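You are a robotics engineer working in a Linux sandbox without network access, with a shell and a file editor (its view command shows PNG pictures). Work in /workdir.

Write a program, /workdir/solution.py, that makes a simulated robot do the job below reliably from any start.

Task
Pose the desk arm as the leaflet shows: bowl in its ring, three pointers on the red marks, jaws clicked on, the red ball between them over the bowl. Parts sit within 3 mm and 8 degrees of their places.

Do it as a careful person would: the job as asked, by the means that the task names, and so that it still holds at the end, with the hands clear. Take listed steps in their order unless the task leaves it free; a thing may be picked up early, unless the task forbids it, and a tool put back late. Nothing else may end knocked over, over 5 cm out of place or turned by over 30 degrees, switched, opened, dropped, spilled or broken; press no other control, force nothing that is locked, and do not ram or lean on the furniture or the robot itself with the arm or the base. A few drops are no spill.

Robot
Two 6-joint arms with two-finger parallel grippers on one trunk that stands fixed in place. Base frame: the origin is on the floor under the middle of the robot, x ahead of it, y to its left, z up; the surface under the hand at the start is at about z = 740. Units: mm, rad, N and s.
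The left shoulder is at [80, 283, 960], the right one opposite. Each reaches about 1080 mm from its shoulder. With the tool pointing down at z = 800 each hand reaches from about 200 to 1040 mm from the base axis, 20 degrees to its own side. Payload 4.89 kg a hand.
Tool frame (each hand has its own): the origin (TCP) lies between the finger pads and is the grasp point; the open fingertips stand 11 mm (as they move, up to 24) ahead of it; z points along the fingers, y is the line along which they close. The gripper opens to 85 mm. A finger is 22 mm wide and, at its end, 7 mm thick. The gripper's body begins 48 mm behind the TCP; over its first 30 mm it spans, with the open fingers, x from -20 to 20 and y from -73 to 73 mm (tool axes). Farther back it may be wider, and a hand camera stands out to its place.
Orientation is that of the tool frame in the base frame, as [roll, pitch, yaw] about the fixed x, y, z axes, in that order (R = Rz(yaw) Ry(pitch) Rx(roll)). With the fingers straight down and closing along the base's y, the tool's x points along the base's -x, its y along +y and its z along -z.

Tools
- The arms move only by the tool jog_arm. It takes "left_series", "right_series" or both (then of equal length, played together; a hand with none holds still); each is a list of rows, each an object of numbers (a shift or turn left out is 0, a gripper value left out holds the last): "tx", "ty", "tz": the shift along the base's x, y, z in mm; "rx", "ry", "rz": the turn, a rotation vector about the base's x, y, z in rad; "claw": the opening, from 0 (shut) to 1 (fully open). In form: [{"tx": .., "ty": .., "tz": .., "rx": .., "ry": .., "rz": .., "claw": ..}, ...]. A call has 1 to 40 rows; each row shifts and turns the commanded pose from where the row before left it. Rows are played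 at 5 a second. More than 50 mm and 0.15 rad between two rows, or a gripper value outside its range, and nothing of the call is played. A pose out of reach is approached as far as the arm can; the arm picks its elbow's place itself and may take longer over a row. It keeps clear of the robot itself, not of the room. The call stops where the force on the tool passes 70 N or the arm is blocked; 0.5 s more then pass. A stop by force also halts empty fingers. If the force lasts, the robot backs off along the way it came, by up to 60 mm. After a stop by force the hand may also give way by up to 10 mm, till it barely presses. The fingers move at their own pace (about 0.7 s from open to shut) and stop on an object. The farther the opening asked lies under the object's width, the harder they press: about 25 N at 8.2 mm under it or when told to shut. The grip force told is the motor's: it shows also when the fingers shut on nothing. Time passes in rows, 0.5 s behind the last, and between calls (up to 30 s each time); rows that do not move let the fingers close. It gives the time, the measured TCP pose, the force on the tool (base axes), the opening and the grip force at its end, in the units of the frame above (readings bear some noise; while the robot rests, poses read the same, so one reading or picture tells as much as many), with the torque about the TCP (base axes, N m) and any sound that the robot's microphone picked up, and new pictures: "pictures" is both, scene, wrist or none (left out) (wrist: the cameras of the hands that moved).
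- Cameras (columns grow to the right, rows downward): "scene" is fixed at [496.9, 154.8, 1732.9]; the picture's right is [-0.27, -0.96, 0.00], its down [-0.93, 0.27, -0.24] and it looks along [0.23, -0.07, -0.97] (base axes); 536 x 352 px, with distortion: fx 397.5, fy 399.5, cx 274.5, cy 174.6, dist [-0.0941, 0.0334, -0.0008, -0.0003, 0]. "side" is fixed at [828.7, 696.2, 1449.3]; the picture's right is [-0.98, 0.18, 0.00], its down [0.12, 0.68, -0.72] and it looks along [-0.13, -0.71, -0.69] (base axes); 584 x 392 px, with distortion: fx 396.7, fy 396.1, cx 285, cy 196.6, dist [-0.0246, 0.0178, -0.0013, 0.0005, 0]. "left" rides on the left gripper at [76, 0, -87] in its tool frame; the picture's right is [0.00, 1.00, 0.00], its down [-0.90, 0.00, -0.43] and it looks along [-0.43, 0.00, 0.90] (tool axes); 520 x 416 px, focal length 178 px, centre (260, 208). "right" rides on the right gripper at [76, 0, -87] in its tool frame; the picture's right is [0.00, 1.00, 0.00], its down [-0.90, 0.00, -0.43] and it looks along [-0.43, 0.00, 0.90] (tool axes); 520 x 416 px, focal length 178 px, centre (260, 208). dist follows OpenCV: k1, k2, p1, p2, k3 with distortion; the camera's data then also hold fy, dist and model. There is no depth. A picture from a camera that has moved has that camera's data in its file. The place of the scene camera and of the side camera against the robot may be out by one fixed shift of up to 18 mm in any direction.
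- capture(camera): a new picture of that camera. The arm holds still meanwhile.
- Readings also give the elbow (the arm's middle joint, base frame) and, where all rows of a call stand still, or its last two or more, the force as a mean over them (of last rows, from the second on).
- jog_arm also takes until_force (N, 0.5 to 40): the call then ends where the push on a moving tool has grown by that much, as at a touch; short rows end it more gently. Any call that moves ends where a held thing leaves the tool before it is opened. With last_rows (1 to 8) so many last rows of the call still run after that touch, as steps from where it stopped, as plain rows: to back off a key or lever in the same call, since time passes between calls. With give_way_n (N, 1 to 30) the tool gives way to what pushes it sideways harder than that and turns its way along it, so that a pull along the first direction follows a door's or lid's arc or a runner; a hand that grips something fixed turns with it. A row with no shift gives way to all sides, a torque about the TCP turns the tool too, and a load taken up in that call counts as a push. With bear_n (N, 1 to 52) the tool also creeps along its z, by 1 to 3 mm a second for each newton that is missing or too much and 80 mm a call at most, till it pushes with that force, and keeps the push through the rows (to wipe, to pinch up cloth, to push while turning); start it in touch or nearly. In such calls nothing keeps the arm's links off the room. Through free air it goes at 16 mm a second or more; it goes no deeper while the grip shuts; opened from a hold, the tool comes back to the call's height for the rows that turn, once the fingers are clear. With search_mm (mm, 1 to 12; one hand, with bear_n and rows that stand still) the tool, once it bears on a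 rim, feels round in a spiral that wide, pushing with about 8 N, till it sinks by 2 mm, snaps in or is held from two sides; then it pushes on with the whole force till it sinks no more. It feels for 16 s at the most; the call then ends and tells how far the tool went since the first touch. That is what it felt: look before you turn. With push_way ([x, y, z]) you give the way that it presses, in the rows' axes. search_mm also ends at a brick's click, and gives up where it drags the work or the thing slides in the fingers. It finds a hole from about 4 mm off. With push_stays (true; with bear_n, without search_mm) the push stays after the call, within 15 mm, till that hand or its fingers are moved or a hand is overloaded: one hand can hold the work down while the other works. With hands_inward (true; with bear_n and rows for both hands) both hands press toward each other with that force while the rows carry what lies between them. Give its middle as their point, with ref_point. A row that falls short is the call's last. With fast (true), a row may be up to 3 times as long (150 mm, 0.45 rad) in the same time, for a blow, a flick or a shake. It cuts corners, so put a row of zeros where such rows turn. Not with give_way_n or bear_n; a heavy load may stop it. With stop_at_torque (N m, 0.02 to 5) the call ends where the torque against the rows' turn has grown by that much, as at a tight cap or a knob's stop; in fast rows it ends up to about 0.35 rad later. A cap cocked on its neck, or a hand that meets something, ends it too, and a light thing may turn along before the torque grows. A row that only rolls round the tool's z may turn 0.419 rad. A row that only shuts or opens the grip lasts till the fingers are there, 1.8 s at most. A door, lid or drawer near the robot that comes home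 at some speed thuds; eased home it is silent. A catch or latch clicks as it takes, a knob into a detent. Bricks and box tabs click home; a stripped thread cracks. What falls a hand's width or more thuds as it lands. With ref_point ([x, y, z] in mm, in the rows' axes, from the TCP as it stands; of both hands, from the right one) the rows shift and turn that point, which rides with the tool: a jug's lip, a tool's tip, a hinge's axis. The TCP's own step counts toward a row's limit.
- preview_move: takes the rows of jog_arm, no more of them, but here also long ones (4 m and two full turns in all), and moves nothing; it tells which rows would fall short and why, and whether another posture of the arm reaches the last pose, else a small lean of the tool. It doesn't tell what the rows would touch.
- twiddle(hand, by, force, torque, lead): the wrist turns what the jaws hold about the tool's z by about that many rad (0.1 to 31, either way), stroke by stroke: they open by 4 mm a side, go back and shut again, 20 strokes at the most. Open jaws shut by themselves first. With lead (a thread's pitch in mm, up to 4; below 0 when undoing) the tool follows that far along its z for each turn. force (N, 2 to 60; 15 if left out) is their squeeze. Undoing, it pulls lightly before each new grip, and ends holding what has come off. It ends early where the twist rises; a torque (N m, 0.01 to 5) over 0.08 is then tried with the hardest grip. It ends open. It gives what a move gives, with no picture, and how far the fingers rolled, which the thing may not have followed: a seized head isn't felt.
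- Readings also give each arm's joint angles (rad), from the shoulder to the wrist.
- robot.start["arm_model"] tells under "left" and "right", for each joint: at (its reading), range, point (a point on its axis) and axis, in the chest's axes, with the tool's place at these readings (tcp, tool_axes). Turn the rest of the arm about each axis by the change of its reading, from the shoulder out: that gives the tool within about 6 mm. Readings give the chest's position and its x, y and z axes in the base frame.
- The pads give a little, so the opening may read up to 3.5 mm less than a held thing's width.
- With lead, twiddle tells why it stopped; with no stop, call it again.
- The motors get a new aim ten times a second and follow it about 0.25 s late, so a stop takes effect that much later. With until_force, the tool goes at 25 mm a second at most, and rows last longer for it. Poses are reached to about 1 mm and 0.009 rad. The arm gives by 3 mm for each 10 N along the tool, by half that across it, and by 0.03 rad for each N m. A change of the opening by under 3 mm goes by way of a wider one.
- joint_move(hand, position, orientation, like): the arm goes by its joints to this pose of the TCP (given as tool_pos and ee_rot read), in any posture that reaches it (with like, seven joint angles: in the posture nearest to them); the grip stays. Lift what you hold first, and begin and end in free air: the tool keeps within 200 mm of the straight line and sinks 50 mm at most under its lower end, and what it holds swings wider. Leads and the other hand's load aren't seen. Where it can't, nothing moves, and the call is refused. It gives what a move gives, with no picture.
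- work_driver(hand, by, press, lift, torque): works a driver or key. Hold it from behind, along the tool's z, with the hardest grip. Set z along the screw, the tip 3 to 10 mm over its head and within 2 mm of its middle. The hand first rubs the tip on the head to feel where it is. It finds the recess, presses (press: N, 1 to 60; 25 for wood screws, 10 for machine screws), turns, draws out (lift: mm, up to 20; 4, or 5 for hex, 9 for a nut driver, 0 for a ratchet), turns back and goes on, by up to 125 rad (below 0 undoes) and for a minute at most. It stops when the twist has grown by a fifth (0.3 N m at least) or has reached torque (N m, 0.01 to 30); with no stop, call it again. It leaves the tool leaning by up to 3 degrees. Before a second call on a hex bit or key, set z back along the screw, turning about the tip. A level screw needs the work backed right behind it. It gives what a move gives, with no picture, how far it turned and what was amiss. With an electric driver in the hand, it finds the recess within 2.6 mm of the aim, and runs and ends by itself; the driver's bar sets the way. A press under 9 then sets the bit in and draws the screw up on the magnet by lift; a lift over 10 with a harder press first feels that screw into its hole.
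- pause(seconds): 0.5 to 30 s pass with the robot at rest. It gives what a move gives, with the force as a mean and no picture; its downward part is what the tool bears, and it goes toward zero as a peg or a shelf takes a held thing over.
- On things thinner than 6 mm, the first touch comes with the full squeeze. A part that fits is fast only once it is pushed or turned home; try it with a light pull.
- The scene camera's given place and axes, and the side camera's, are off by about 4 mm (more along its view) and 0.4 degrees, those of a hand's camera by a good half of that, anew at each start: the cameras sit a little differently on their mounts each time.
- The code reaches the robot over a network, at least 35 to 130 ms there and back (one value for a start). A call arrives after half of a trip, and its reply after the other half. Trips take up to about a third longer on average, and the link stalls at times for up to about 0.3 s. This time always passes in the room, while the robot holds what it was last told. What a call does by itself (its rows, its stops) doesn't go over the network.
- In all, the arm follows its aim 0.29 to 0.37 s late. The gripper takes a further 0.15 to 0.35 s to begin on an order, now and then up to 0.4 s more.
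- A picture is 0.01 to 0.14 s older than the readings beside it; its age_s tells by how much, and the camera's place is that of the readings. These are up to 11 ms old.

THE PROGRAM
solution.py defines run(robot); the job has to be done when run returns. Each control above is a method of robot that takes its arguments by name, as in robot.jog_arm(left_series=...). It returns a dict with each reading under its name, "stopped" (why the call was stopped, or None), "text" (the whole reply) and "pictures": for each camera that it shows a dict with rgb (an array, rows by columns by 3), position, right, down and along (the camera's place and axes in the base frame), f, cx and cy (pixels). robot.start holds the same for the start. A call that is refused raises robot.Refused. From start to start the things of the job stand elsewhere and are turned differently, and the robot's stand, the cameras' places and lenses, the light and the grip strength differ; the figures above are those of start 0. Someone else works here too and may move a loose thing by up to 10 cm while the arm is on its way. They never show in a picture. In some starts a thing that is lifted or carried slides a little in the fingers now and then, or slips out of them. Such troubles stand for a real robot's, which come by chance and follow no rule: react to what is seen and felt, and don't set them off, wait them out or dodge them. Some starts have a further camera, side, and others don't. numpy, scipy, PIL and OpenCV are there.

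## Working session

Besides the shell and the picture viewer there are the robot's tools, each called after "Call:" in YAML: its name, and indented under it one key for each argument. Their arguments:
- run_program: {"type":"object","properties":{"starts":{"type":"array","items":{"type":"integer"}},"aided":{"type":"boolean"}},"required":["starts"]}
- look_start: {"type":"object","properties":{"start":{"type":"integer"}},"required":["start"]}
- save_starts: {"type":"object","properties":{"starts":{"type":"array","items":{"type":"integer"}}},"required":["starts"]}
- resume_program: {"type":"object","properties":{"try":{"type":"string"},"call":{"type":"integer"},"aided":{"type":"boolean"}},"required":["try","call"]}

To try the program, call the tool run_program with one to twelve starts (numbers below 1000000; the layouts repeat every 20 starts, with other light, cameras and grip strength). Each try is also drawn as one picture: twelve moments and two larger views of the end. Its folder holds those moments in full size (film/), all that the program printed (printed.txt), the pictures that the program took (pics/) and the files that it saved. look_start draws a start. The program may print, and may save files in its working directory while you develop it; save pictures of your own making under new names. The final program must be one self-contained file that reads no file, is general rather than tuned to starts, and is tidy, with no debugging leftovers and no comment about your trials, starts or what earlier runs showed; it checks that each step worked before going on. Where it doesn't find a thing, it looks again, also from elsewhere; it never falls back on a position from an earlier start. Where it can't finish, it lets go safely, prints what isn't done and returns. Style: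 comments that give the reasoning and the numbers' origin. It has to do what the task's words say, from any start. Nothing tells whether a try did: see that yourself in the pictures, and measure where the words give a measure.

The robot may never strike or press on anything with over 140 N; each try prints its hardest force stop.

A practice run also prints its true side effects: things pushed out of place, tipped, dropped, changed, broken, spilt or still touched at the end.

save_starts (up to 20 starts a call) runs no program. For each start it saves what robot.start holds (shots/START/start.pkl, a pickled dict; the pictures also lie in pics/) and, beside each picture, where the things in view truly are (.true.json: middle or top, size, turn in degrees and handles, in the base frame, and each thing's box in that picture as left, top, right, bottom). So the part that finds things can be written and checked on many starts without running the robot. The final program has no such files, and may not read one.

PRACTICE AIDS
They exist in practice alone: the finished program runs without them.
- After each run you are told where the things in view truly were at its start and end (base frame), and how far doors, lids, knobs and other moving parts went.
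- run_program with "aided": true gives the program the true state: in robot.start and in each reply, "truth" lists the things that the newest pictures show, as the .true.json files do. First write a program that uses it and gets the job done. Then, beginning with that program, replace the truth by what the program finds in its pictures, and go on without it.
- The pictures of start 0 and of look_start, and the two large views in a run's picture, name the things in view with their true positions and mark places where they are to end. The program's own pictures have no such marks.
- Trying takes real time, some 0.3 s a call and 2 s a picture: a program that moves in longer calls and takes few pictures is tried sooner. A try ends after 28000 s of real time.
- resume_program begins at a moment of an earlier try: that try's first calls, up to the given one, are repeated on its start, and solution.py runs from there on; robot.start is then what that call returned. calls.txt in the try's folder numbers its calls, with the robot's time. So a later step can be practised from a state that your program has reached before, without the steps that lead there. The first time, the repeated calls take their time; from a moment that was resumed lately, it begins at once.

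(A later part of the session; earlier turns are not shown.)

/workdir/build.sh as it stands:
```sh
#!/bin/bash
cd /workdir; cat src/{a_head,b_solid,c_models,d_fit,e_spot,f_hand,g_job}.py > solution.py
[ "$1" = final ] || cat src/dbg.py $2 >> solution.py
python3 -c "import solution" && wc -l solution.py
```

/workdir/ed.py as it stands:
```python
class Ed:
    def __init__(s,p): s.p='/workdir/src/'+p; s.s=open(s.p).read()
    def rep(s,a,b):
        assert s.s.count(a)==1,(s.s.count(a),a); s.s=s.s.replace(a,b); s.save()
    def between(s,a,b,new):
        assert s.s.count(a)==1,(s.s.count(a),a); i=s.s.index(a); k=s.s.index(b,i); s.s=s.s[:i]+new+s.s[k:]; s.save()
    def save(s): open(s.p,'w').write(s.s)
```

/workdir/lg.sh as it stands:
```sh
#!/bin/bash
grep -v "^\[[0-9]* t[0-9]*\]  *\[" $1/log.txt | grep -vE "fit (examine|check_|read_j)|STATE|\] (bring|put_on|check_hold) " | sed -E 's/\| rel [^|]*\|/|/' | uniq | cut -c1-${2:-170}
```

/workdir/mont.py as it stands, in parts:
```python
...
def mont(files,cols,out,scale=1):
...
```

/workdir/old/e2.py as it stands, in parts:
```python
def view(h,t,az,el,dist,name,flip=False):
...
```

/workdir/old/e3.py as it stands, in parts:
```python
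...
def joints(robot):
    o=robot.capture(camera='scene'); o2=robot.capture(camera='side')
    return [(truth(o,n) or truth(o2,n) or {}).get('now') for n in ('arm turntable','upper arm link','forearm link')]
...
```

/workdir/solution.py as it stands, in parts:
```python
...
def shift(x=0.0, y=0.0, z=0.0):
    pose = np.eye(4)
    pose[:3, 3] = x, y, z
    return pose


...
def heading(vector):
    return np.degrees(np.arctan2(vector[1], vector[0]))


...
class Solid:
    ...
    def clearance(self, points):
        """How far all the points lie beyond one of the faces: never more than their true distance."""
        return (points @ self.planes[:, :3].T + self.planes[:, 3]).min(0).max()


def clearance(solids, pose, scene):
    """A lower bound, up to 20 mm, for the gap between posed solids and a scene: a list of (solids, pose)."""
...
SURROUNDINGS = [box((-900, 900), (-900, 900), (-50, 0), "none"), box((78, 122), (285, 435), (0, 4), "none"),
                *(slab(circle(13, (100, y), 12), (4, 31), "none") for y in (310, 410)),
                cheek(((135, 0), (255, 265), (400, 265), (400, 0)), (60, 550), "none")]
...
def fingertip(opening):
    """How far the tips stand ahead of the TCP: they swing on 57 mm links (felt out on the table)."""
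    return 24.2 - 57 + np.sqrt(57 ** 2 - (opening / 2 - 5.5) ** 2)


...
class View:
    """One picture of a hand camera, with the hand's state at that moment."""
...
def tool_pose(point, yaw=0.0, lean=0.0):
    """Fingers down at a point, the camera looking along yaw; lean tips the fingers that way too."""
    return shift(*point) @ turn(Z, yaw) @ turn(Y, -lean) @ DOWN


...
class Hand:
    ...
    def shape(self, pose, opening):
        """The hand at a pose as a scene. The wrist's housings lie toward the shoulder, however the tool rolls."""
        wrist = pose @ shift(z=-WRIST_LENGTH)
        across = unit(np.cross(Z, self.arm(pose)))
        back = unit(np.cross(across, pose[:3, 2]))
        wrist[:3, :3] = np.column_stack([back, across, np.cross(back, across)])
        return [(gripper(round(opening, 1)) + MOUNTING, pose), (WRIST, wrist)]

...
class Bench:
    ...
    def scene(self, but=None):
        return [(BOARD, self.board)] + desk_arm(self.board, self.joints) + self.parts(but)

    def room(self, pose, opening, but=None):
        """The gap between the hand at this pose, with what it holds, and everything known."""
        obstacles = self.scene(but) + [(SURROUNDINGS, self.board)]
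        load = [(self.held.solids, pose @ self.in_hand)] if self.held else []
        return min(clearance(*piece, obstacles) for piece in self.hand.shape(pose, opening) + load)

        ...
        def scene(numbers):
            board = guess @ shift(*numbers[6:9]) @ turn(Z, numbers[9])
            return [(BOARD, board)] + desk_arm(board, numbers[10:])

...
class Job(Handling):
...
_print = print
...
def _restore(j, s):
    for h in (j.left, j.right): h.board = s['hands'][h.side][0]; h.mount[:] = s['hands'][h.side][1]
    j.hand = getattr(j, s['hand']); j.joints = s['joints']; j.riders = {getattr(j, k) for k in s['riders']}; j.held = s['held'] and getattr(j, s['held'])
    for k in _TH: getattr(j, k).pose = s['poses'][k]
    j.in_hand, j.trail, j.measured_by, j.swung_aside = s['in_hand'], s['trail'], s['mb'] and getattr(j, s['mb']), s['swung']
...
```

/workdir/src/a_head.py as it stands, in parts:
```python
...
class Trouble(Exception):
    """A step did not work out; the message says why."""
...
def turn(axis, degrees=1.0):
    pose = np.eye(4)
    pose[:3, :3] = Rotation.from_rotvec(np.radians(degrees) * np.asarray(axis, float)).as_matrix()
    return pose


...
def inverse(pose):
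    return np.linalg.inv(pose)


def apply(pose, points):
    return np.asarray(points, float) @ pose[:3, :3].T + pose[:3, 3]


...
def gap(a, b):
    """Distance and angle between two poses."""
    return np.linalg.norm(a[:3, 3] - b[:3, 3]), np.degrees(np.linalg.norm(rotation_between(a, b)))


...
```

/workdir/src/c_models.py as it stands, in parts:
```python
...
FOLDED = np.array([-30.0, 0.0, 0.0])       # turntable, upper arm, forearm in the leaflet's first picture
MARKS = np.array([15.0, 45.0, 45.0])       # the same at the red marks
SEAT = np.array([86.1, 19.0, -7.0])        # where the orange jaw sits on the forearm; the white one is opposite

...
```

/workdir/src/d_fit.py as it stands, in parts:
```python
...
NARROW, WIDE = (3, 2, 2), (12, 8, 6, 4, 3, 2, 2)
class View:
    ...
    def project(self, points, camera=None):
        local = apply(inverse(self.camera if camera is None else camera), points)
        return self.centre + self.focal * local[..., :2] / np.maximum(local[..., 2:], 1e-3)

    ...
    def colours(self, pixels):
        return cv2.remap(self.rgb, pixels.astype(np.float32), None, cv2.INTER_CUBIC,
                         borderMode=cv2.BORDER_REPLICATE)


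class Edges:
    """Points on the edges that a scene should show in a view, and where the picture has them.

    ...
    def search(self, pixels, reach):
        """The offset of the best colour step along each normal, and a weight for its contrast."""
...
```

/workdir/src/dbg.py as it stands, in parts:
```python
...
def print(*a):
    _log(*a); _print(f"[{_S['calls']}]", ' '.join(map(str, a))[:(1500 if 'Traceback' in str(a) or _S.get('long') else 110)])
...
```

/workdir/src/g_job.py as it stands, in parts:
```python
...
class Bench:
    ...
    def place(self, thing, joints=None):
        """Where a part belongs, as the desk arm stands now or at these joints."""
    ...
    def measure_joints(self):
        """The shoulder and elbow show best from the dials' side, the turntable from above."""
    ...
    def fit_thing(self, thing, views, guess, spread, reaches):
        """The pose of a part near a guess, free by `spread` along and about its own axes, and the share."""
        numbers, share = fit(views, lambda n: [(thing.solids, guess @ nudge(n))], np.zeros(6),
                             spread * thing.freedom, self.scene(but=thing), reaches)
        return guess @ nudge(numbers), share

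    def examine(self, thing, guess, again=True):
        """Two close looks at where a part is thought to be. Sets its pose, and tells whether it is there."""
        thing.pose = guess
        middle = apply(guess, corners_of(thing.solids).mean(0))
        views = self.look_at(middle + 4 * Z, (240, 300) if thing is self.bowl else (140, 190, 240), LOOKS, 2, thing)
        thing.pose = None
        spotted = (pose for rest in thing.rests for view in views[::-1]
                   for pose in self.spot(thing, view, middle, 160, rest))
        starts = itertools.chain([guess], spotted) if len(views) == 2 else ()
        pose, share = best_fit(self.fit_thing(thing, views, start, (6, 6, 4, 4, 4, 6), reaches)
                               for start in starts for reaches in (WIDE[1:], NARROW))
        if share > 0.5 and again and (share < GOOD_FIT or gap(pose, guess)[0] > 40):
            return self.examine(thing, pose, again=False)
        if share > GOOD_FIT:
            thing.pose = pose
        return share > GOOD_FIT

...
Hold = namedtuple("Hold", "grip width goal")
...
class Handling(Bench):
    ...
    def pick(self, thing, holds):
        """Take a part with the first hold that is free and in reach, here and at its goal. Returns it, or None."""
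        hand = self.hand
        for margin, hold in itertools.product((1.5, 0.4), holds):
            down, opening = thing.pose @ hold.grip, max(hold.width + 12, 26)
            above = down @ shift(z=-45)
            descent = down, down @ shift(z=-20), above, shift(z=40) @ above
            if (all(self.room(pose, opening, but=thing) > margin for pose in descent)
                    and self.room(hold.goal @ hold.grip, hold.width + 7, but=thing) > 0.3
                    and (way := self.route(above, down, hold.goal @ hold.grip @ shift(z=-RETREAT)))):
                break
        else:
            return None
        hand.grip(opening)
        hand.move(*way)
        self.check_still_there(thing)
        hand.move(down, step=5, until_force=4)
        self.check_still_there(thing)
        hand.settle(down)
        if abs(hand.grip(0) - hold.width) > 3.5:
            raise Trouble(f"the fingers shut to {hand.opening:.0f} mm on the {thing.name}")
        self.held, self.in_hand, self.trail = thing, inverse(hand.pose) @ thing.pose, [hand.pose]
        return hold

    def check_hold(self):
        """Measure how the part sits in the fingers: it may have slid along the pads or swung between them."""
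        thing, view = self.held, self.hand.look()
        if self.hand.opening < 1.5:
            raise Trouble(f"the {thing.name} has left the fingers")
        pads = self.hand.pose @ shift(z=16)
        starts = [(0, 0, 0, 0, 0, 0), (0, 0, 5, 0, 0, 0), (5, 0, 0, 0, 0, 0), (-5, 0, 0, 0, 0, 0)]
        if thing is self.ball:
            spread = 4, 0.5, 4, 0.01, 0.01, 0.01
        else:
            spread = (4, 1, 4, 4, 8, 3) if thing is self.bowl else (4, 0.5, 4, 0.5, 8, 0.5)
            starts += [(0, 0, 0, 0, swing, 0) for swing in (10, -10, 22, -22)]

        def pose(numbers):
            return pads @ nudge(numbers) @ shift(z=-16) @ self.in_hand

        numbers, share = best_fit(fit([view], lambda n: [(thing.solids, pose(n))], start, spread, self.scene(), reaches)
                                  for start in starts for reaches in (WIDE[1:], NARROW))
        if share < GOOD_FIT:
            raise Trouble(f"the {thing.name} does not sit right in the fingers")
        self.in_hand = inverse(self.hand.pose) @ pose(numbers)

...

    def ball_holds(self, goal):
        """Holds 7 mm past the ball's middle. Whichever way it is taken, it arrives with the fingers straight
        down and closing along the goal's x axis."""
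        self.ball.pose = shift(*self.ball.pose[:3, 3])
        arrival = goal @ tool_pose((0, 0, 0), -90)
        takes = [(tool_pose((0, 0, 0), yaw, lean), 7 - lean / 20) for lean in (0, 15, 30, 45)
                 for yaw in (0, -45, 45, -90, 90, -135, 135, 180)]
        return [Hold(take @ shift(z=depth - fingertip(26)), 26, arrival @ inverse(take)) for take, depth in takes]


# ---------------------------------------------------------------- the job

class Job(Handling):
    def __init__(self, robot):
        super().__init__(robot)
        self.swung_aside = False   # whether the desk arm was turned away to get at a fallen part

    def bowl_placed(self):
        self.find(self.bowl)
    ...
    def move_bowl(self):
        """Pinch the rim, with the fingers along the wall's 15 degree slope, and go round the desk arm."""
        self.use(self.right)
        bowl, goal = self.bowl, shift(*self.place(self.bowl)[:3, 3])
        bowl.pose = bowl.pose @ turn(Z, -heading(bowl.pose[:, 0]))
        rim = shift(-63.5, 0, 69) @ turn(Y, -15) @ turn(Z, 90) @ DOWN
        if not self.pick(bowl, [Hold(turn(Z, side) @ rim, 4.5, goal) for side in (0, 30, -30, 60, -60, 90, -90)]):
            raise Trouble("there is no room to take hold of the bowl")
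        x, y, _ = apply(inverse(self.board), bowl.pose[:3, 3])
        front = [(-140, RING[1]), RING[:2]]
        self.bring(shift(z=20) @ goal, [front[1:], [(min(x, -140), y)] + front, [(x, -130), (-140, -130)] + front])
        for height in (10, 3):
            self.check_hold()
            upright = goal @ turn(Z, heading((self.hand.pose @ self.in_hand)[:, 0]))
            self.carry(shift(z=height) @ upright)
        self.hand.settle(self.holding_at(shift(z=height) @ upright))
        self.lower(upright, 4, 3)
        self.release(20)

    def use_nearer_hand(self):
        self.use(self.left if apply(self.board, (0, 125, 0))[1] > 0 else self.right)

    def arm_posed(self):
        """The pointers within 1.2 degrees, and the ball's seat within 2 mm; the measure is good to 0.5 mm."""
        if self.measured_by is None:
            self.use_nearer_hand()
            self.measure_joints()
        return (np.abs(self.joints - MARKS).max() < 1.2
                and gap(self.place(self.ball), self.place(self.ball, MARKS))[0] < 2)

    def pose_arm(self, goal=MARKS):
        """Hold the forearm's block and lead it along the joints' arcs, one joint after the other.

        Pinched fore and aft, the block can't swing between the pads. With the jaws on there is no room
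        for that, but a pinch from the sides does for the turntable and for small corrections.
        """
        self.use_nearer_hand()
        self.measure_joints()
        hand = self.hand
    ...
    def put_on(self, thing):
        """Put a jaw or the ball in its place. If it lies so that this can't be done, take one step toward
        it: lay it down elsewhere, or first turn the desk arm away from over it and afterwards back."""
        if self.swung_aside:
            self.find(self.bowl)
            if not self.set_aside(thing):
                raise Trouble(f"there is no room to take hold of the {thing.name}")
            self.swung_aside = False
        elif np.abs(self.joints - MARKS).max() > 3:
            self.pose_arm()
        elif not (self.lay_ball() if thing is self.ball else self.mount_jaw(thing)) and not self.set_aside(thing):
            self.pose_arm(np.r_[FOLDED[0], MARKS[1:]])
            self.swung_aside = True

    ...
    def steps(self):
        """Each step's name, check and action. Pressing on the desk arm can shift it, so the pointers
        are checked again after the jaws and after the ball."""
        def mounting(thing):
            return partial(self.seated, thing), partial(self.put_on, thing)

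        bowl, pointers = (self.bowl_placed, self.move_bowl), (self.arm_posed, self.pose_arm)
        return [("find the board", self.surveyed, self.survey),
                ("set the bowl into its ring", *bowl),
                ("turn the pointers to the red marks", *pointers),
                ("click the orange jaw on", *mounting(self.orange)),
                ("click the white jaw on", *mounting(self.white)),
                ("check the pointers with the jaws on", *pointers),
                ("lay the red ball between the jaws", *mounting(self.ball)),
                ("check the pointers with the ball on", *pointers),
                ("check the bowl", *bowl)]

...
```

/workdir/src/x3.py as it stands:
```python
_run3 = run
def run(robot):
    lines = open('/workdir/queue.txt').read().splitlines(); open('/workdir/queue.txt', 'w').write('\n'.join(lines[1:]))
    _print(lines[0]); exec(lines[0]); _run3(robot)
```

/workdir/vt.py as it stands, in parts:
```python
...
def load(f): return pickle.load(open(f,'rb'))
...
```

```bash
cd /workdir; cat > t27.py <<'E'
import solution as S, numpy as np, time, pickle, sys
from solution import *
class R: start=pickle.load(open('shots/0/start.pkl','rb'))
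j=Job(R())
def worst(p,op,th):
    out=[]
    for solids,pose in j.hand.shape(p,op):
        for a,s in enumerate(solids):
            for b,ob in enumerate(j.scene(th)+[(SURROUNDINGS,j.board)]):
                out.append((round(float(clearance([s],pose,[ob])),1),a if len(solids)>1 else 'wrist',['board','tt','up','fore','bowl','x','y','z'][b]))
    return sorted(out,key=lambda t:t[0])[:3]
S._restore(j,pickle.load(open('runs/028_start12/s80.pkl','rb'))); th=j.ball; b=th.pose[:3,3]; r=heading(b-j.bowl.pose[:3,3]); S._print(b,j.bowl.pose[:3,3],r)
for yaw,lean in ((r,0),(r,10),(r,15),(r,20),(r,25),(r+180,-15),(r+180,-20),(-90,15),(-90,20)):
    for depth,op in ((6,38),(4,33)):
        d=tool_pose(b,yaw,lean)@shift(z=depth-fingertip(26)); ab=d@shift(z=-45)
        S._print(round(yaw),lean,depth,[round(float(j.room(p,op,th)),1) for p in (d,d@shift(z=-20),ab,shift(z=40)@ab)],worst(d,op,th))
E
ls runs/028_start12/s*.pkl | head -30 | tr '\n' ' '; python3 t27.py
```

```text
runs/028_start12/s1.pkl runs/028_start12/s102.pkl runs/028_start12/s108.pkl runs/028_start12/s116.pkl runs/028_start12/s122.pkl runs/028_start12/s130.pkl runs/028_start12/s136.pkl runs/028_start12/s144.pkl runs/028_start12/s150.pkl runs/028_start12/s158.pkl runs/028_start12/s164.pkl runs/028_start12/s170.pkl runs/028_start12/s176.pkl runs/028_start12/s18.pkl runs/028_start12/s184.pkl runs/028_start12/s190.pkl runs/028_start12/s198.pkl runs/028_start12/s204.pkl runs/028_start12/s45.pkl runs/028_start12/s6.pkl runs/028_start12/s66.pkl runs/028_start12/s74.pkl runs/028_start12/s80.pkl runs/028_start12/s88.pkl runs/028_start12/s94.pkl [719.23 -36.18 766.4 ] [714.57 -13.19 747.75] -78.52569546416734
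-79 0 6 [-4.3, 1.4, 14.9, 20.0] [(-4.3, 6, 'bowl'), (-3.3, 5, 'bowl'), (-1.2, 2, 'bowl')]
-79 0 4 [-3.8, 4.0, 16.7, 20.0] [(-3.8, 6, 'bowl'), (-1.2, 5, 'bowl'), (0.7, 2, 'bowl')]
-79 10 6 [-0.8, 6.9, 18.8, 20.0] [(-0.8, 2, 'bowl'), (-0.1, 6, 'bowl'), (0.3, 1, 'bowl')]
-79 10 4 [1.3, 9.6, 19.1, 20.0] [(1.3, 2, 'bowl'), (2.1, 1, 'bowl'), (2.6, 6, 'bowl')]
-79 15 6 [-0.5, 8.4, 13.7, 20.0] [(-0.5, 2, 'bowl'), (0.6, 1, 'bowl'), (1.6, 6, 'bowl')]
-79 15 4 [1.7, 9.5, 15.2, 20.0] [(1.7, 2, 'bowl'), (2.5, 1, 'bowl'), (3.5, 6, 'bowl')]
-79 20 6 [-0.1, 4.3, 10.4, 20.0] [(-0.1, 2, 'bowl'), (1.0, 1, 'bowl'), (1.2, 6, 'bowl')]
-79 20 4 [1.9, 4.6, 11.8, 20.0] [(1.9, 5, 'bowl'), (2.1, 2, 'bowl'), (2.7, 6, 'bowl')]
-79 25 6 [-2.3, -0.6, 6.5, 20.0] [(-2.3, 5, 'bowl'), (0.4, 2, 'bowl'), (0.4, 6, 'bowl')]
-79 25 4 [-2.2, -0.4, 7.9, 20.0] [(-2.2, 5, 'bowl'), (0.4, 6, 'bowl'), (2.7, 2, 'bowl')]
101 -15 6 [-0.5, 8.4, 13.7, 20.0] [(-0.5, 1, 'bowl'), (0.6, 2, 'bowl'), (1.6, 5, 'bowl')]
101 -15 4 [1.7, 9.5, 15.2, 20.0] [(1.7, 1, 'bowl'), (2.5, 2, 'bowl'), (3.5, 5, 'bowl')]
101 -20 6 [-0.1, 4.3, 10.4, 20.0] [(-0.1, 1, 'bowl'), (1.0, 2, 'bowl'), (1.2, 5, 'bowl')]
101 -20 4 [1.9, 4.6, 11.8, 20.0] [(1.9, 6, 'bowl'), (2.1, 1, 'bowl'), (2.7, 5, 'bowl')]
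-90 15 6 [-2.9, 1.2, 13.8, 20.0] [(-2.9, 6, 'bowl'), (-2.7, 2, 'bowl'), (3.5, 1, 'bowl')]
-90 15 4 [-2.5, 1.6, 15.2, 20.0] [(-2.5, 6, 'bowl'), (-0.3, 2, 'bowl'), (5.8, 1, 'bowl')]
-90 20 6 [-5.6, -2.1, 10.4, 20.0] [(-5.6, 6, 'bowl'), (-2.3, 2, 'bowl'), (3.9, 1, 'bowl')]
-90 20 4 [-5.3, -0.8, 12.3, 20.0] [(-5.3, 6, 'bowl'), (0.2, 2, 'bowl'), (5.4, 5, 'bowl')]
```

```bash
cd /workdir; python3 - <<'E'
from ed import Ed
g=Ed('g_job.py')
g.between('    def ball_holds','\n\n# ----','''    def ball_holds(self, goal):
        """Holds up to 7 mm past the ball's middle. Whichever way it is taken, it arrives with the fingers
        straight down and closing along the goal's x axis."""
        self.ball.pose = shift(*self.ball.pose[:3, 3])
        takes = [(yaw, lean, 7 - lean / 20) for lean in (0, 15, 30, 45) for yaw in (0, -45, 45, -90, 90, -135, 135, 180)]
        # In or beside the bowl there is only room for a shallow hold that closes along the wall.
        outward = heading(self.ball.pose[:, 3] - self.bowl.pose[:, 3])
        takes += [(outward + side, lean, 4) for lean in (0, 10, -10, 17, -17, 35, -35) for side in (0, 180)]
        arrival = goal @ tool_pose((0, 0, 0), -90)
        return [Hold(take @ shift(z=depth - fingertip(26)), 26, arrival @ inverse(take))
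                for yaw, lean, depth in takes for take in [tool_pose((0, 0, 0), yaw, lean)]]
''')
g.rep('''        for margin, hold in itertools.product((1.5, 0.4), holds):
            down, opening = thing.pose @ hold.grip, max(hold.width + 12, 26)''','''        for (margin, play), hold in itertools.product(((1.5, 12), (0.4, 7)), holds):
            down, opening = thing.pose @ hold.grip, max(hold.width + play, 26)''')
g.rep('''        if share > 0.5 and again and''','''        if share > 0.5 and thing in (self.orange, self.white):
            # Rolled by half a turn, a jaw shows the same edges but for its pegs, which are black.
            rolled = pose @ shift(z=16) @ turn(X, 180)
            pegs = [solid.corners.mean(0) for solid in thing.solids[-2:]]
            here, there = (min(view.brightness(apply(p, pegs)) for view in views) for p in (pose, rolled))
            if here > 1.8 * there:
                pose, share = self.fit_thing(thing, views, rolled, (6, 6, 4, 4, 4, 6), NARROW)
        if share > 0.5 and again and''')
d=Ed('d_fit.py')
d.rep('''                         borderMode=cv2.BORDER_REPLICATE)
''','''                         borderMode=cv2.BORDER_REPLICATE)

    def brightness(self, points):
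        return self.colours(self.project(points)[None]).max(-1).mean()
''')
E
grep -E "^\[(45|66) " runs/028_start12/log.txt | head -4 | cut -c1-100; sed -n '409,410p' runs/028_start12/calls.txt
echo "_resume('028_start12/s45.pkl', 6)" > queue.txt; ./build.sh dev src/x3.py
```

```text
[45 t672] pose_arm  
[45 t672] put_on red ball  
[45 t672] STATE seated red ball
[66 t697]   fit examine [11, 12] [ 0.13  0.45 -0.26 -0.   -0.    0.  ] 0.95 
409 672.1 s jog_arm
410 672.5 s preview_move
1385 solution.py
```

Call:
resume_program:
  try: "028_start12"
  call: 409
  aided: true

```text
start 12: the program ran to its end; ended at 1009 s after 222 calls; force stops 0; side effects: none; picture: runs/029_start12/film.png
truly, at the start (base frame, mm): target bowl middle [694.0, -457.0, 778.0], turned 85.0 degrees; red trial ball middle [865.0, 155.0, 758.0], turned 90.0 degrees; orange jaw middle [587.0, 41.0, 748.0], turned 107.0 degrees; white jaw middle [794.0, 131.0, 748.0], turned 124.0 degrees; arm turntable middle [764.0, -205.0, 794.0], turned to -30.0 degrees (shut -60.0, open 75.0); upper arm link middle [801.0, -141.0, 810.0], turned to -0.0 degrees (shut -5.0, open 100.0); forearm link middle [842.0, -71.0, 809.0], turned to 0.0 degrees (shut -20.0, open 90.0); white bus lead middle [753.0, 580.0, 743.0]
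truly, at the end (base frame, mm): target bowl middle [714.0, -15.0, 786.0], turned 90.0 degrees; red trial ball middle [713.0, -13.0, 889.0], turned -157.0 degrees; orange jaw middle [702.0, -35.0, 881.0], turned 135.0 degrees; white jaw middle [735.0, -27.0, 881.0], turned 136.0 degrees
truly, parts that move: arm turntable turns from -60 (shut) to 75 (open) degrees: -30 at the start, -30.1 to 15.8 on the way, 14.9 at the end; upper arm link turns from -5 (shut) to 100 (open) degrees: -0 at the start, -0 to 45.1 on the way, 45 at the end; forearm link turns from -20 (shut) to 90 (open) degrees: 0 at the start, 0 to 45.6 on the way, 45.4 at the end
_resume('028_start12/s45.pkl', 6)
[184] Trouble: there is no room to take hold of the bowl
[190] Trouble: there is no room to take hold of the bowl
[196] Trouble: there is no room to take hold of the bowl
[202] Trouble: there is no room to take hold of the bowl
[208] Trouble: there is no room to take hold of the bowl
[214] Trouble: there is no room to take hold of the bowl
[222] real 288 cpu 31 pics 46
```

```bash
cd /workdir; ./lg.sh runs/029_start12 150 | grep -vE "seated|lead|pose_arm" | head -30
```

```text
[22 t698] examine red ball True [717.77 -38.58 766.45] rpy [0. 0. 0.] | true [717.0, -38.0, 765.0] -164.0 84
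[28 t707] examine bowl True [713.42 -14.39 747.9 ] rpy [-0.5  0.7  0.2] | true [714.0, -14.0, 786.0] 90.0 0
[36 t719] pick red ball  [-0.26  0.09 20.02] rpy [-163.    -2.7   99.9] op 26.3
[46 t735] lower  [0.31 0.4  5.15] F [-0.3  1.   3.2]
[48 t739] set_aside red ball True 
[54 t747] examine red ball True [676.69 148.48 752.94] rpy [16.7  2.8 -9.7] | true [676.0, 149.0, 753.0] -175.0 101
[102 t829] examine red ball True [676.5  148.44 752.98] rpy [16.7  2.8 -9.7] | true [676.0, 149.0, 753.0] -175.0 101
[114 t846] pick red ball  [ 0.2   0.47 16.33] rpy [ 179.7    0.  -179.9] op 26.1
[126 t863] lower  [0.07 0.43 0.8 ] F [ 0.1 -0.4  0.2]
[143 t887] examine red ball True [712.29 -13.55 888.87] rpy [  0.    1.4 105.6] | true [712.0, -13.0, 887.0] -159.0 97
[143 t887] arm_posed False 
[178 t947] arm_posed True 
[184 t957] examine bowl True [713.66 -14.37 748.56] rpy [0.1 0.  0.2] | true [714.0, -15.0, 786.0] 90.0 0
[184 t957] bowl_placed False 
[184 t957] pick bowl  NONE
[184 t957] Trouble: there is no room to take hold of the bowl
[190 t964] examine bowl True [713.81 -14.4  748.36] rpy [-0.1 -0.  -0. ] | true [714.0, -15.0, 786.0] 90.0 0
[190 t964] bowl_placed False 
[190 t964] pick bowl  NONE
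[190 t964] Trouble: there is no room to take hold of the bowl
[196 t972] examine bowl True [713.39 -14.39 748.72] rpy [0.1 0.2 0. ] | true [714.0, -15.0, 786.0] 90.0 0
[196 t972] bowl_placed False 
[196 t972] pick bowl  NONE
[196 t972] Trouble: there is no room to take hold of the bowl
[202 t979] examine bowl True [713.46 -14.4  748.71] rpy [-0.   0.1 -0. ] | true [714.0, -15.0, 786.0] 90.0 0
[202 t979] bowl_placed False 
[202 t979] pick bowl  NONE
[202 t979] Trouble: there is no room to take hold of the bowl
[208 t987] examine bowl True [713.21 -15.21 748.93] rpy [-0.8  0.6 -0. ] | true [714.0, -15.0, 786.0] 90.0 0
[208 t987] bowl_placed False 
```

```bash
cd /workdir; python3 - <<'E'
from ed import Ed
g=Ed('g_job.py')
g.rep('''            raise Trouble("there is no room to take hold of the bowl")
''','''            if self.joints[0] < ASIDE[0] + 5:
                raise Trouble("there is no room to take hold of the bowl")
            return self.pose_arm(ASIDE)
''')
g.rep("self.pose_arm(np.r_[FOLDED[0], MARKS[1:]])","self.pose_arm(ASIDE)")
g.rep('''                ("check the pointers with the ball on", *pointers),
                ("check the bowl", *bowl)]''','''                ("check the bowl", *bowl),
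                ("check the pointers with the ball on", *pointers),
                ("check the ball", *mounting(self.ball)),
                ("check the pointers a last time", *pointers)]''')
g.rep('''Pressing on the desk arm can shift it, so the pointers
        are checked again after the jaws and after the ball."""''','''Pressing on the desk arm can shift it and setting it right
        can shake the ball, so what was done before is checked again."""''')
c=Ed('c_models.py')
c.rep("SEAT = np","ASIDE = np.array([-30.0, 45.0, 45.0])      # the same, raised but turned away from over the bowl\nSEAT = np")
E
grep STATE runs/029_start12/log.txt | sed -n '/^\[178/p;/^\[184/p'; sed -n '593p' runs/029_start12/calls.txt
echo "_resume('029_start12/s184.pkl', 7, lambda j: (j.move_bowl(), j.find(j.bowl), j.move_bowl()), 20)" > queue.txt; ./build.sh dev src/x3.py
```

```text
[178 t947] STATE bowl_placed 
[184 t957] STATE move_bowl 
[184 t957] STATE bowl_placed 
593 957.1 s capture
1390 solution.py
```

Call:
resume_program:
  try: "029_start12"
  call: 593
  aided: true

```text
start 12: the program ran to its end; ended at 1341 s after 230 calls; force stops 0; side effects: none; picture: runs/030_start12/film.png
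truly, at the start (base frame, mm): target bowl middle [694.0, -457.0, 778.0], turned 85.0 degrees; red trial ball middle [865.0, 155.0, 758.0], turned 90.0 degrees; orange jaw middle [587.0, 41.0, 748.0], turned 107.0 degrees; white jaw middle [794.0, 131.0, 748.0], turned 124.0 degrees; arm turntable middle [764.0, -205.0, 794.0], turned to -30.0 degrees (shut -60.0, open 75.0); upper arm link middle [801.0, -141.0, 810.0], turned to -0.0 degrees (shut -5.0, open 100.0); forearm link middle [842.0, -71.0, 809.0], turned to 0.0 degrees (shut -20.0, open 90.0); white bus lead middle [753.0, 580.0, 743.0]
truly, at the end (base frame, mm): target bowl middle [713.0, -13.0, 786.0], turned 90.0 degrees; red trial ball middle [712.0, -13.0, 888.0], turned -143.0 degrees; orange jaw middle [700.0, -36.0, 880.0], turned 135.0 degrees; white jaw middle [734.0, -27.0, 880.0], turned 136.0 degrees
truly, parts that move: arm turntable turns from -60 (shut) to 75 (open) degrees: -30 at the start, -30.1 to 15.8 on the way, 15.4 at the end; upper arm link turns from -5 (shut) to 100 (open) degrees: -0 at the start, -0 to 45.3 on the way, 44.8 at the end; forearm link turns from -20 (shut) to 90 (open) degrees: 0 at the start, 0 to 45.8 on the way, 45.4 at the end
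_resume('029_start12/s184.pkl', 7, lambda j: (j.move_bowl(), j.find(j.bowl), j.move_bowl()), 20)
[230] real 383 cpu 26 pics 39
```

```bash
cd /workdir; ./lg.sh runs/030_start12 150 | head -40
```

```text
[1 t959] pick bowl  NONE
[16 t984] lead  right [14.88 45.05 45.52] F [-0.3 -0.1 -0.5] M [ 0.26 -0.7  -0.06]
[26 t998] lead  right [-30.    45.29  45.13] F [ 0.2  0.2 -3.1] M [-0.25 -0.48  0.01]
[28 t1003] pose_arm  
[28 t1003] move_bowl  
[34 t1013] examine bowl True [713.26 -14.41 748.5 ] rpy [-0.2  0.   0. ] | true [714.0, -15.0, 786.0] 90.0 0
[41 t1027] pick bowl  [ -0.19 -42.95  83.74] rpy [-179.9  -15.3  -89.8] op 2.3
[64 t1057] lower  [-0.34 -0.47 -0.79] F [ 0.6 -0.3  2.6]
[66 t1061] move_bowl  
[72 t1071] examine bowl True [712.38 -12.7  748.61] rpy [-0.   0.2  1.2] | true [713.0, -13.0, 786.0] 90.0 0
[72 t1071] bowl_placed True 
[78 t1082] arm_posed False 
[93 t1106] lead  right [-30.01  45.12  45.53] F [0.5 0.  1. ] M [0.29 0.53 0.09]
[99 t1115] lead  right [15.   45.05 45.28] F [-0.5 -1.1  0.3] M [-0.11  0.16 -0.09]
[101 t1120] pose_arm  
[107 t1131] arm_posed True 
[124 t1159] examine red ball True [712.69 -13.64 890.04] rpy [ -0.    0.9 105.5] | true [712.0, -13.0, 889.0] -151.0 100
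[124 t1159] seated red ball True 
[124 t1159] arm_posed False 
[145 t1197] lead  right [15.2  45.07 45.54] F [-0.8  0.2  2.3] M [ 0.06 -0.14  0.02]
[147 t1198] lead  right [15.16 44.91 45.33] F [ 0.1 -0.3  0.2] M [-0.08  0.09  0.14]
[149 t1203] pose_arm  
[155 t1214] arm_posed False 
[170 t1238] lead  right [15.2  44.81 45.55] F [-1.3 -0.7  0.1] M [ 0.15 -0.64  0.  ]
[174 t1242] lead  right [14.93 44.91 45.27] F [-0.7  3.2  1. ] M [-0.13  0.64  0.12]
[176 t1246] pose_arm  
[182 t1258] arm_posed False 
[197 t1282] lead  right [15.03 44.78 45.72] F [1.  0.7 0.7] M [-0.05  0.14  0.05]
[199 t1283] lead  right [15.13 44.77 45.18] F [ 0.4 -0.1 -0.7] M [-0.23  0.6   0.02]
[201 t1287] pose_arm  
[207 t1299] arm_posed False 
[218 t1317] lead  right [15.16 44.88 45.87] F [-0.3 -0.9 -0.5] M [-0.02 -0.15  0.01]
[220 t1318] lead  right [15.26 44.84 45.29] F [ 0.9 -0.9  0.3] M [-0.11  0.65  0.2 ]
[222 t1323] pose_arm  
[228 t1334] arm_posed True 
[230 t1341] real 383 cpu 26 pics 39
```

```bash
cd /workdir; grep -E "read_joints|arm_posed (T|F)" runs/030_start12/log.txt | tail -32 | cut -c1-110
```

```text
[18 t987]   fit read_joints [0] [-1.02 44.87 45.6 ] 0.82 [-0.8, 44.9, 45.6]
[20 t990]   fit read_joints [1] [-16.76  44.77  45.  ] 0.83 [-16.7, 45.0, 45.6]
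[22 t994]   fit read_joints [2] [-30.27  45.11  45.5 ] 0.85 [-30.0, 45.1, 45.5]
[24 t996]   fit read_joints [3] [-29.95  45.31  45.38] 0.84 [-29.8, 45.2, 45.4]
[26 t998]   fit read_joints [4] [-30.    45.29  45.13] 0.87 [-29.9, 45.3, 45.4]
[78 t1082]   fit read_joints [13, 14] [-30.01  45.12  45.53] 0.89 [-29.9, 45.3, 45.4]
[78 t1082] arm_posed False 
[95 t1109]   fit read_joints [15] [-13.87  45.29  45.38] 0.83 [-13.7, 45.2, 45.4]
[97 t1112]   fit read_joints [16] [ 1.79 44.94 45.08] 0.82 [1.9, 45.1, 45.5]
[99 t1115]   fit read_joints [17] [15.   45.05 45.28] 0.84 [15.2, 45.0, 45.5]
[107 t1131]   fit read_joints [18, 19] [15.27 45.02 45.4 ] 0.92 [15.3, 45.0, 45.4]
[107 t1131] arm_posed True 
[118 t1149]   fit read_joints [20, 21] [15.17 44.9  45.77] 0.85 [15.3, 45.0, 45.4]
[124 t1159] arm_posed False 
[132 t1176]   fit read_joints [24, 25] [15.2  45.07 45.54] 0.91 [15.3, 45.0, 45.4]
[147 t1198]   fit read_joints [26] [15.16 44.91 45.33] 0.77 [15.3, 45.0, 45.5]
[155 t1214]   fit read_joints [27, 28] [15.2  44.81 45.55] 0.90 [15.3, 44.9, 45.5]
[155 t1214] arm_posed False 
[172 t1239]   fit read_joints [29] [15.44 44.9  45.23] 0.79 [15.4, 44.9, 45.5]
[174 t1242]   fit read_joints [30] [14.93 44.91 45.27] 0.80 [15.1, 44.9, 45.5]
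[182 t1258]   fit read_joints [31, 32] [15.03 44.78 45.72] 0.89 [15.1, 44.9, 45.5]
[182 t1258] arm_posed False 
[199 t1283]   fit read_joints [33] [15.13 44.77 45.18] 0.78 [15.3, 44.8, 45.5]
[207 t1299]   fit read_joints [34, 35] [15.16 44.88 45.87] 0.90 [15.3, 44.9, 45.5]
[207 t1299] arm_posed False 
[220 t1318]   fit read_joints [36] [15.26 44.84 45.29] 0.80 [15.4, 44.8, 45.5]
[228 t1334]   fit read_joints [37, 38] [15.29 44.85 45.49] 0.89 [15.4, 44.8, 45.4]
[228 t1334] arm_posed True 
```

```bash
cd /workdir; cat > t28.py <<'E'
import numpy as np, re, glob, collections, pickle,sys
np.set_printoptions(precision=2,suppress=True)
G=collections.defaultdict(list)
for lg in sorted(sum((glob.glob(f'runs/{p}*/log.txt') for p in sys.argv[1:]),[])):
    for l in open(lg):
        m=re.search(r'fit read_joints \[([^\]]*)\] \[([^\]]*)\] (\S+) \[([^\]]*)\]',l)
        if m and float(m[3])>.68 and 'None' not in m[4]:
            ns=m[1].split(','); e=np.array(m[2].split(),float); t=np.array(m[4].split(','),float)
            if np.abs(t-[15,45,45]).max()<2.5:
                p=pickle.load(open(lg[:-8]+f'/v{int(ns[-1]):03d}.pkl','rb'))
                G[len(ns),p['side'],len(p['state']['riders']), 0 if len(ns)==2 else round(p['opening']/17)].append(e-t)
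for k in sorted(G): a=np.array(G[k]); print(k,len(a),a.mean(0),a.std(0))
E
python3 t28.py 013 014 015 02 030
```

```text
(1, 'left', 0, 2) 39 [-0.15  0.14  0.47] [0.17 0.12 0.25]
(1, 'left', 2, 3) 16 [-0.02 -0.09  0.12] [0.09 0.17 0.37]
(1, 'right', 0, 2) 63 [-0.22 -0.01  0.11] [0.18 0.13 0.23]
(1, 'right', 1, 3) 6 [-0.16 -0.06 -0.4 ] [0.11 0.11 0.27]
(1, 'right', 2, 3) 20 [-0.04 -0.   -0.11] [0.13 0.18 0.28]
(1, 'right', 3, 3) 20 [-0.13 -0.1  -0.32] [0.1  0.18 0.23]
(2, 'left', 0, 0) 12 [0.01 0.13 0.12] [0.07 0.13 0.2 ]
(2, 'left', 1, 0) 11 [-0.01  0.15  0.26] [0.07 0.12 0.27]
(2, 'left', 2, 0) 19 [-0.01  0.09  0.22] [0.08 0.18 0.31]
(2, 'left', 3, 0) 13 [-0.03  0.09  0.36] [0.08 0.2  0.33]
(2, 'right', 0, 0) 15 [ 0.02  0.04 -0.04] [0.08 0.14 0.13]
(2, 'right', 1, 0) 2 [-0.06  0.1   0.21] [0.02 0.05 0.  ]
(2, 'right', 2, 0) 9 [0.   0.11 0.09] [0.09 0.07 0.16]
(2, 'right', 3, 0) 17 [-0.06 -0.05  0.05] [0.05 0.09 0.17]
```

```bash
cd /workdir; python3 - <<'E'
from ed import Ed
g=Ed('g_job.py')
g.between('    def arm_posed(self):','    def pose_arm','''    def arm_posed(self):
        """The pointers within 1.2 degrees, and the ball's seat within 2 mm; the measure is good to 0.5 mm.
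        So small a correction can get lost in the pads' give, so after three tries 2.5 mm will do."""
        if self.measured_by is None:
            self.use_nearer_hand()
            self.measure_joints()
        miss = gap(self.place(self.ball), self.place(self.ball, MARKS))[0]
        posed = np.abs(self.joints - MARKS).max() < 1.2 and miss < (2 if self.corrections < 3 else 2.5)
        self.corrections = 0 if posed else self.corrections + 1
        return posed

''')
g.rep('''fallen part
''','''fallen part
        self.corrections = 0       # how often in a row the pointers were found off their marks
''')
E
./build.sh; ./lg.sh runs/014_start14 150 | sed -n 4,22p;  python3 - <<'E'
from dev import *
fs=sorted(glob.glob('runs/014_start14/v*.pkl'))[13:19]
ims=[]
for f in fs:
    p=pickle.load(open(f,'rb')); ims.append(p['rgb'][...,::-1].copy()); print(f[-8:],p['p'],p['opening'],{k:(v.get('centre'),v.get('tilt')) for k,v in p['truth'].items() if 'bowl' in k})
mont(ims,3,'v/a.png',.7)
E
```

```text
1390 solution.py
[39 t72]   fit calibrate [6, 7, 8, 9, 10] [ -1.16   0.52  -6.23   0.12   0.17   0.07   1.53   0.23   0.64   0.12 -30.     0.31   0.76] 0.93 [-30.0, -0
[39 t72] calibrate True right [ 616.16 -155.15  740.61] rpy [0.  0.  0.2]
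[48 t86] examine bowl True [ 734.02 -291.27  740.11] rpy [-0.1  0.5 -0. ] | true [733.0, -291.0, 778.0] -9.0 0
[48 t86] bowl_placed False 
[60 t106] pick bowl  [  0.31 -42.65  84.39] rpy [179.9 -15.5 -89.8] op 4.0
[63 t114] Trouble: the bowl does not sit right in the fingers
[65 t145]     jog_arm stopped in row 1 (right hand): the force on the tool changed by as much as was asked; the commanded pose now lies on the row's l
[73 t160] examine bowl True [ 734.8  -289.    739.96] rpy [ 0.1  0.4 -0.1] | true [734.0, -289.0, 778.0] -11.0 0
[73 t160] bowl_placed False 
[85 t180] pick bowl  [ -0.75 -41.89  83.14] rpy [-179.8  -15.3  -90.4] op 2.7
[102 t207] lower  [-0.74 -0.22  1.23] F [0.  1.3 4.2]
[104 t211] move_bowl  
[110 t221] examine bowl True [565.65  36.88 748.14] rpy [-0.4  0.3  0.3] | true [565.0, 37.0, 786.0] -12.0 0
[110 t221] bowl_placed True 
[116 t232] arm_posed False 
[141 t270] lead  right [-29.88  44.81   0.3 ] F [ -0.2  -3.6 -22.9] M [ 0.75 -0.51  0.  ]
[147 t281] lead  right [-30.04  45.03  44.53] F [ -5.8  -5.3 -15.3] M [ 0.83 -0.85 -0.36]
[165 t302] lead  right [15.07 45.4  45.56] F [ 1.4 -7.8 -4.8] M [ 0.01 -0.29 -0.09]
[167 t306] pose_arm  
v013.pkl [ 736.8 -367.3  931.1] 39.6 {'target bowl': ([733.0, -291.0, 778.0], 0)}
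v014.pkl [ 659.4 -292.2  854.2] 25.7 {'target bowl': ([733.0, -291.0, 778.0], 0)}
v015.pkl [ 671.3 -290.8  808.8] 25.7 {'target bowl': ([733.0, -291.0, 778.0], 0)}
v016.pkl [498.9  36.5 838. ] 2.8 {'target bowl': ([564.0, 37.0, 794.0], 3)}
v017.pkl [ 722.1 -290.1  961.7] 20.1 {'target bowl': ([734.0, -289.0, 778.0], 0)}
v018.pkl [ 733.  -367.1  944.1] 20.1 {'target bowl': ([734.0, -289.0, 778.0], 0)}
```

View /workdir/v/a.png

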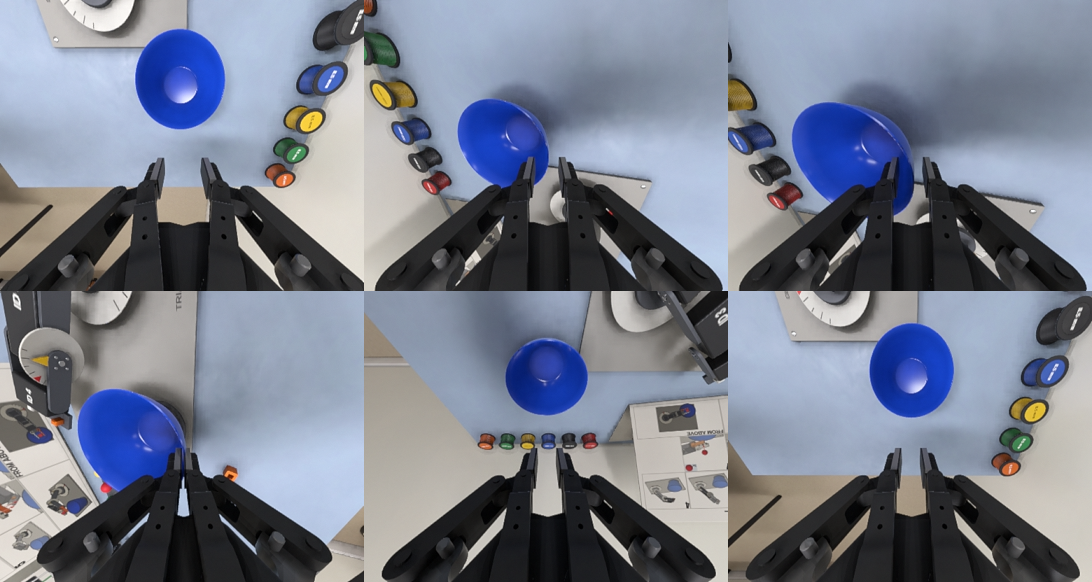

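```bash
cd /workdir; python3 - <<'E'
from ed import Ed
g=Ed('g_job.py')
g.rep("starts = [(0, 0, 0, 0, 0, 0), (0, 0, 5, 0, 0, 0), (5, 0, 0, 0, 0, 0), (-5, 0, 0, 0, 0, 0)]","starts = [(x, 0, z, 0, 0, 0) for x, z in ((0, 0), (0, 5), (5, 0), (-5, 0), (0, 12))]")
E
./build.sh; cat > t29.py <<'E'
import solution as S, numpy as np, pickle, time, sys
from solution import *
class R: start=pickle.load(open('shots/0/start.pkl','rb'))
j=Job(R())
p=pickle.load(open(sys.argv[1],'rb')); T=np.eye(4); T[:3,:3]=p['R']; T[:3,3]=p['p']; v=View(p,T,p['opening'],p['mount']); v.n=0
S._restore(j,p['state']); Hand.pose=T; Hand.opening=p['opening']; Hand.look=lambda s:v
try: j.check_hold(); S._print((T@j.in_hand@shift(z=38))[:3,3])
except Trouble as e: S._print(e)
E
python3 t29.py runs/014_start14/v016.pkl; cat log.txt | cut -c1-120; rm -f s0.pkl
```

```text
1390 solution.py
[564.06  36.49 793.52]
[0 t0] STATE check_hold 
[0 t0]   fit check_hold [0] [  0.35  -0.76   2.18   0.42 -10.63   1.29] 0.63 
[0 t0]   fit check_hold [0] [-0.77 -0.49  1.06  0.26 -2.53  0.73] 0.43 
[0 t0]   fit check_hold [0] [1.01 1.07 8.25 0.77 0.88 1.79] 0.53 
[0 t0]   fit check_hold [0] [ 0.28  0.38  5.06 -0.2  -0.33  0.1 ] 0.33 
[0 t0]   fit check_hold [0] [ 3.97  1.67 -4.11  0.13 -0.76  1.94] 0.60 
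[0 t0]   fit check_hold [0] [ 4.78  1.46 -0.87  0.6   0.35  0.54] 0.59 
[0 t0]   fit check_hold [0] [-6.25 -0.86  0.48  0.65 -2.6  -0.08] 0.38 
[0 t0]   fit check_hold [0] [-5.12 -0.22 -1.54 -0.59  0.48  0.24] 0.44 
[0 t0]   fit check_hold [0] [ 0.99  1.33 12.12  0.17 -2.87  0.55] 0.95 
[0 t0] check_hold  [ -1.71 -41.53  96.32] rpy [-177.2  -15.3  -90. ] op 2.8
```

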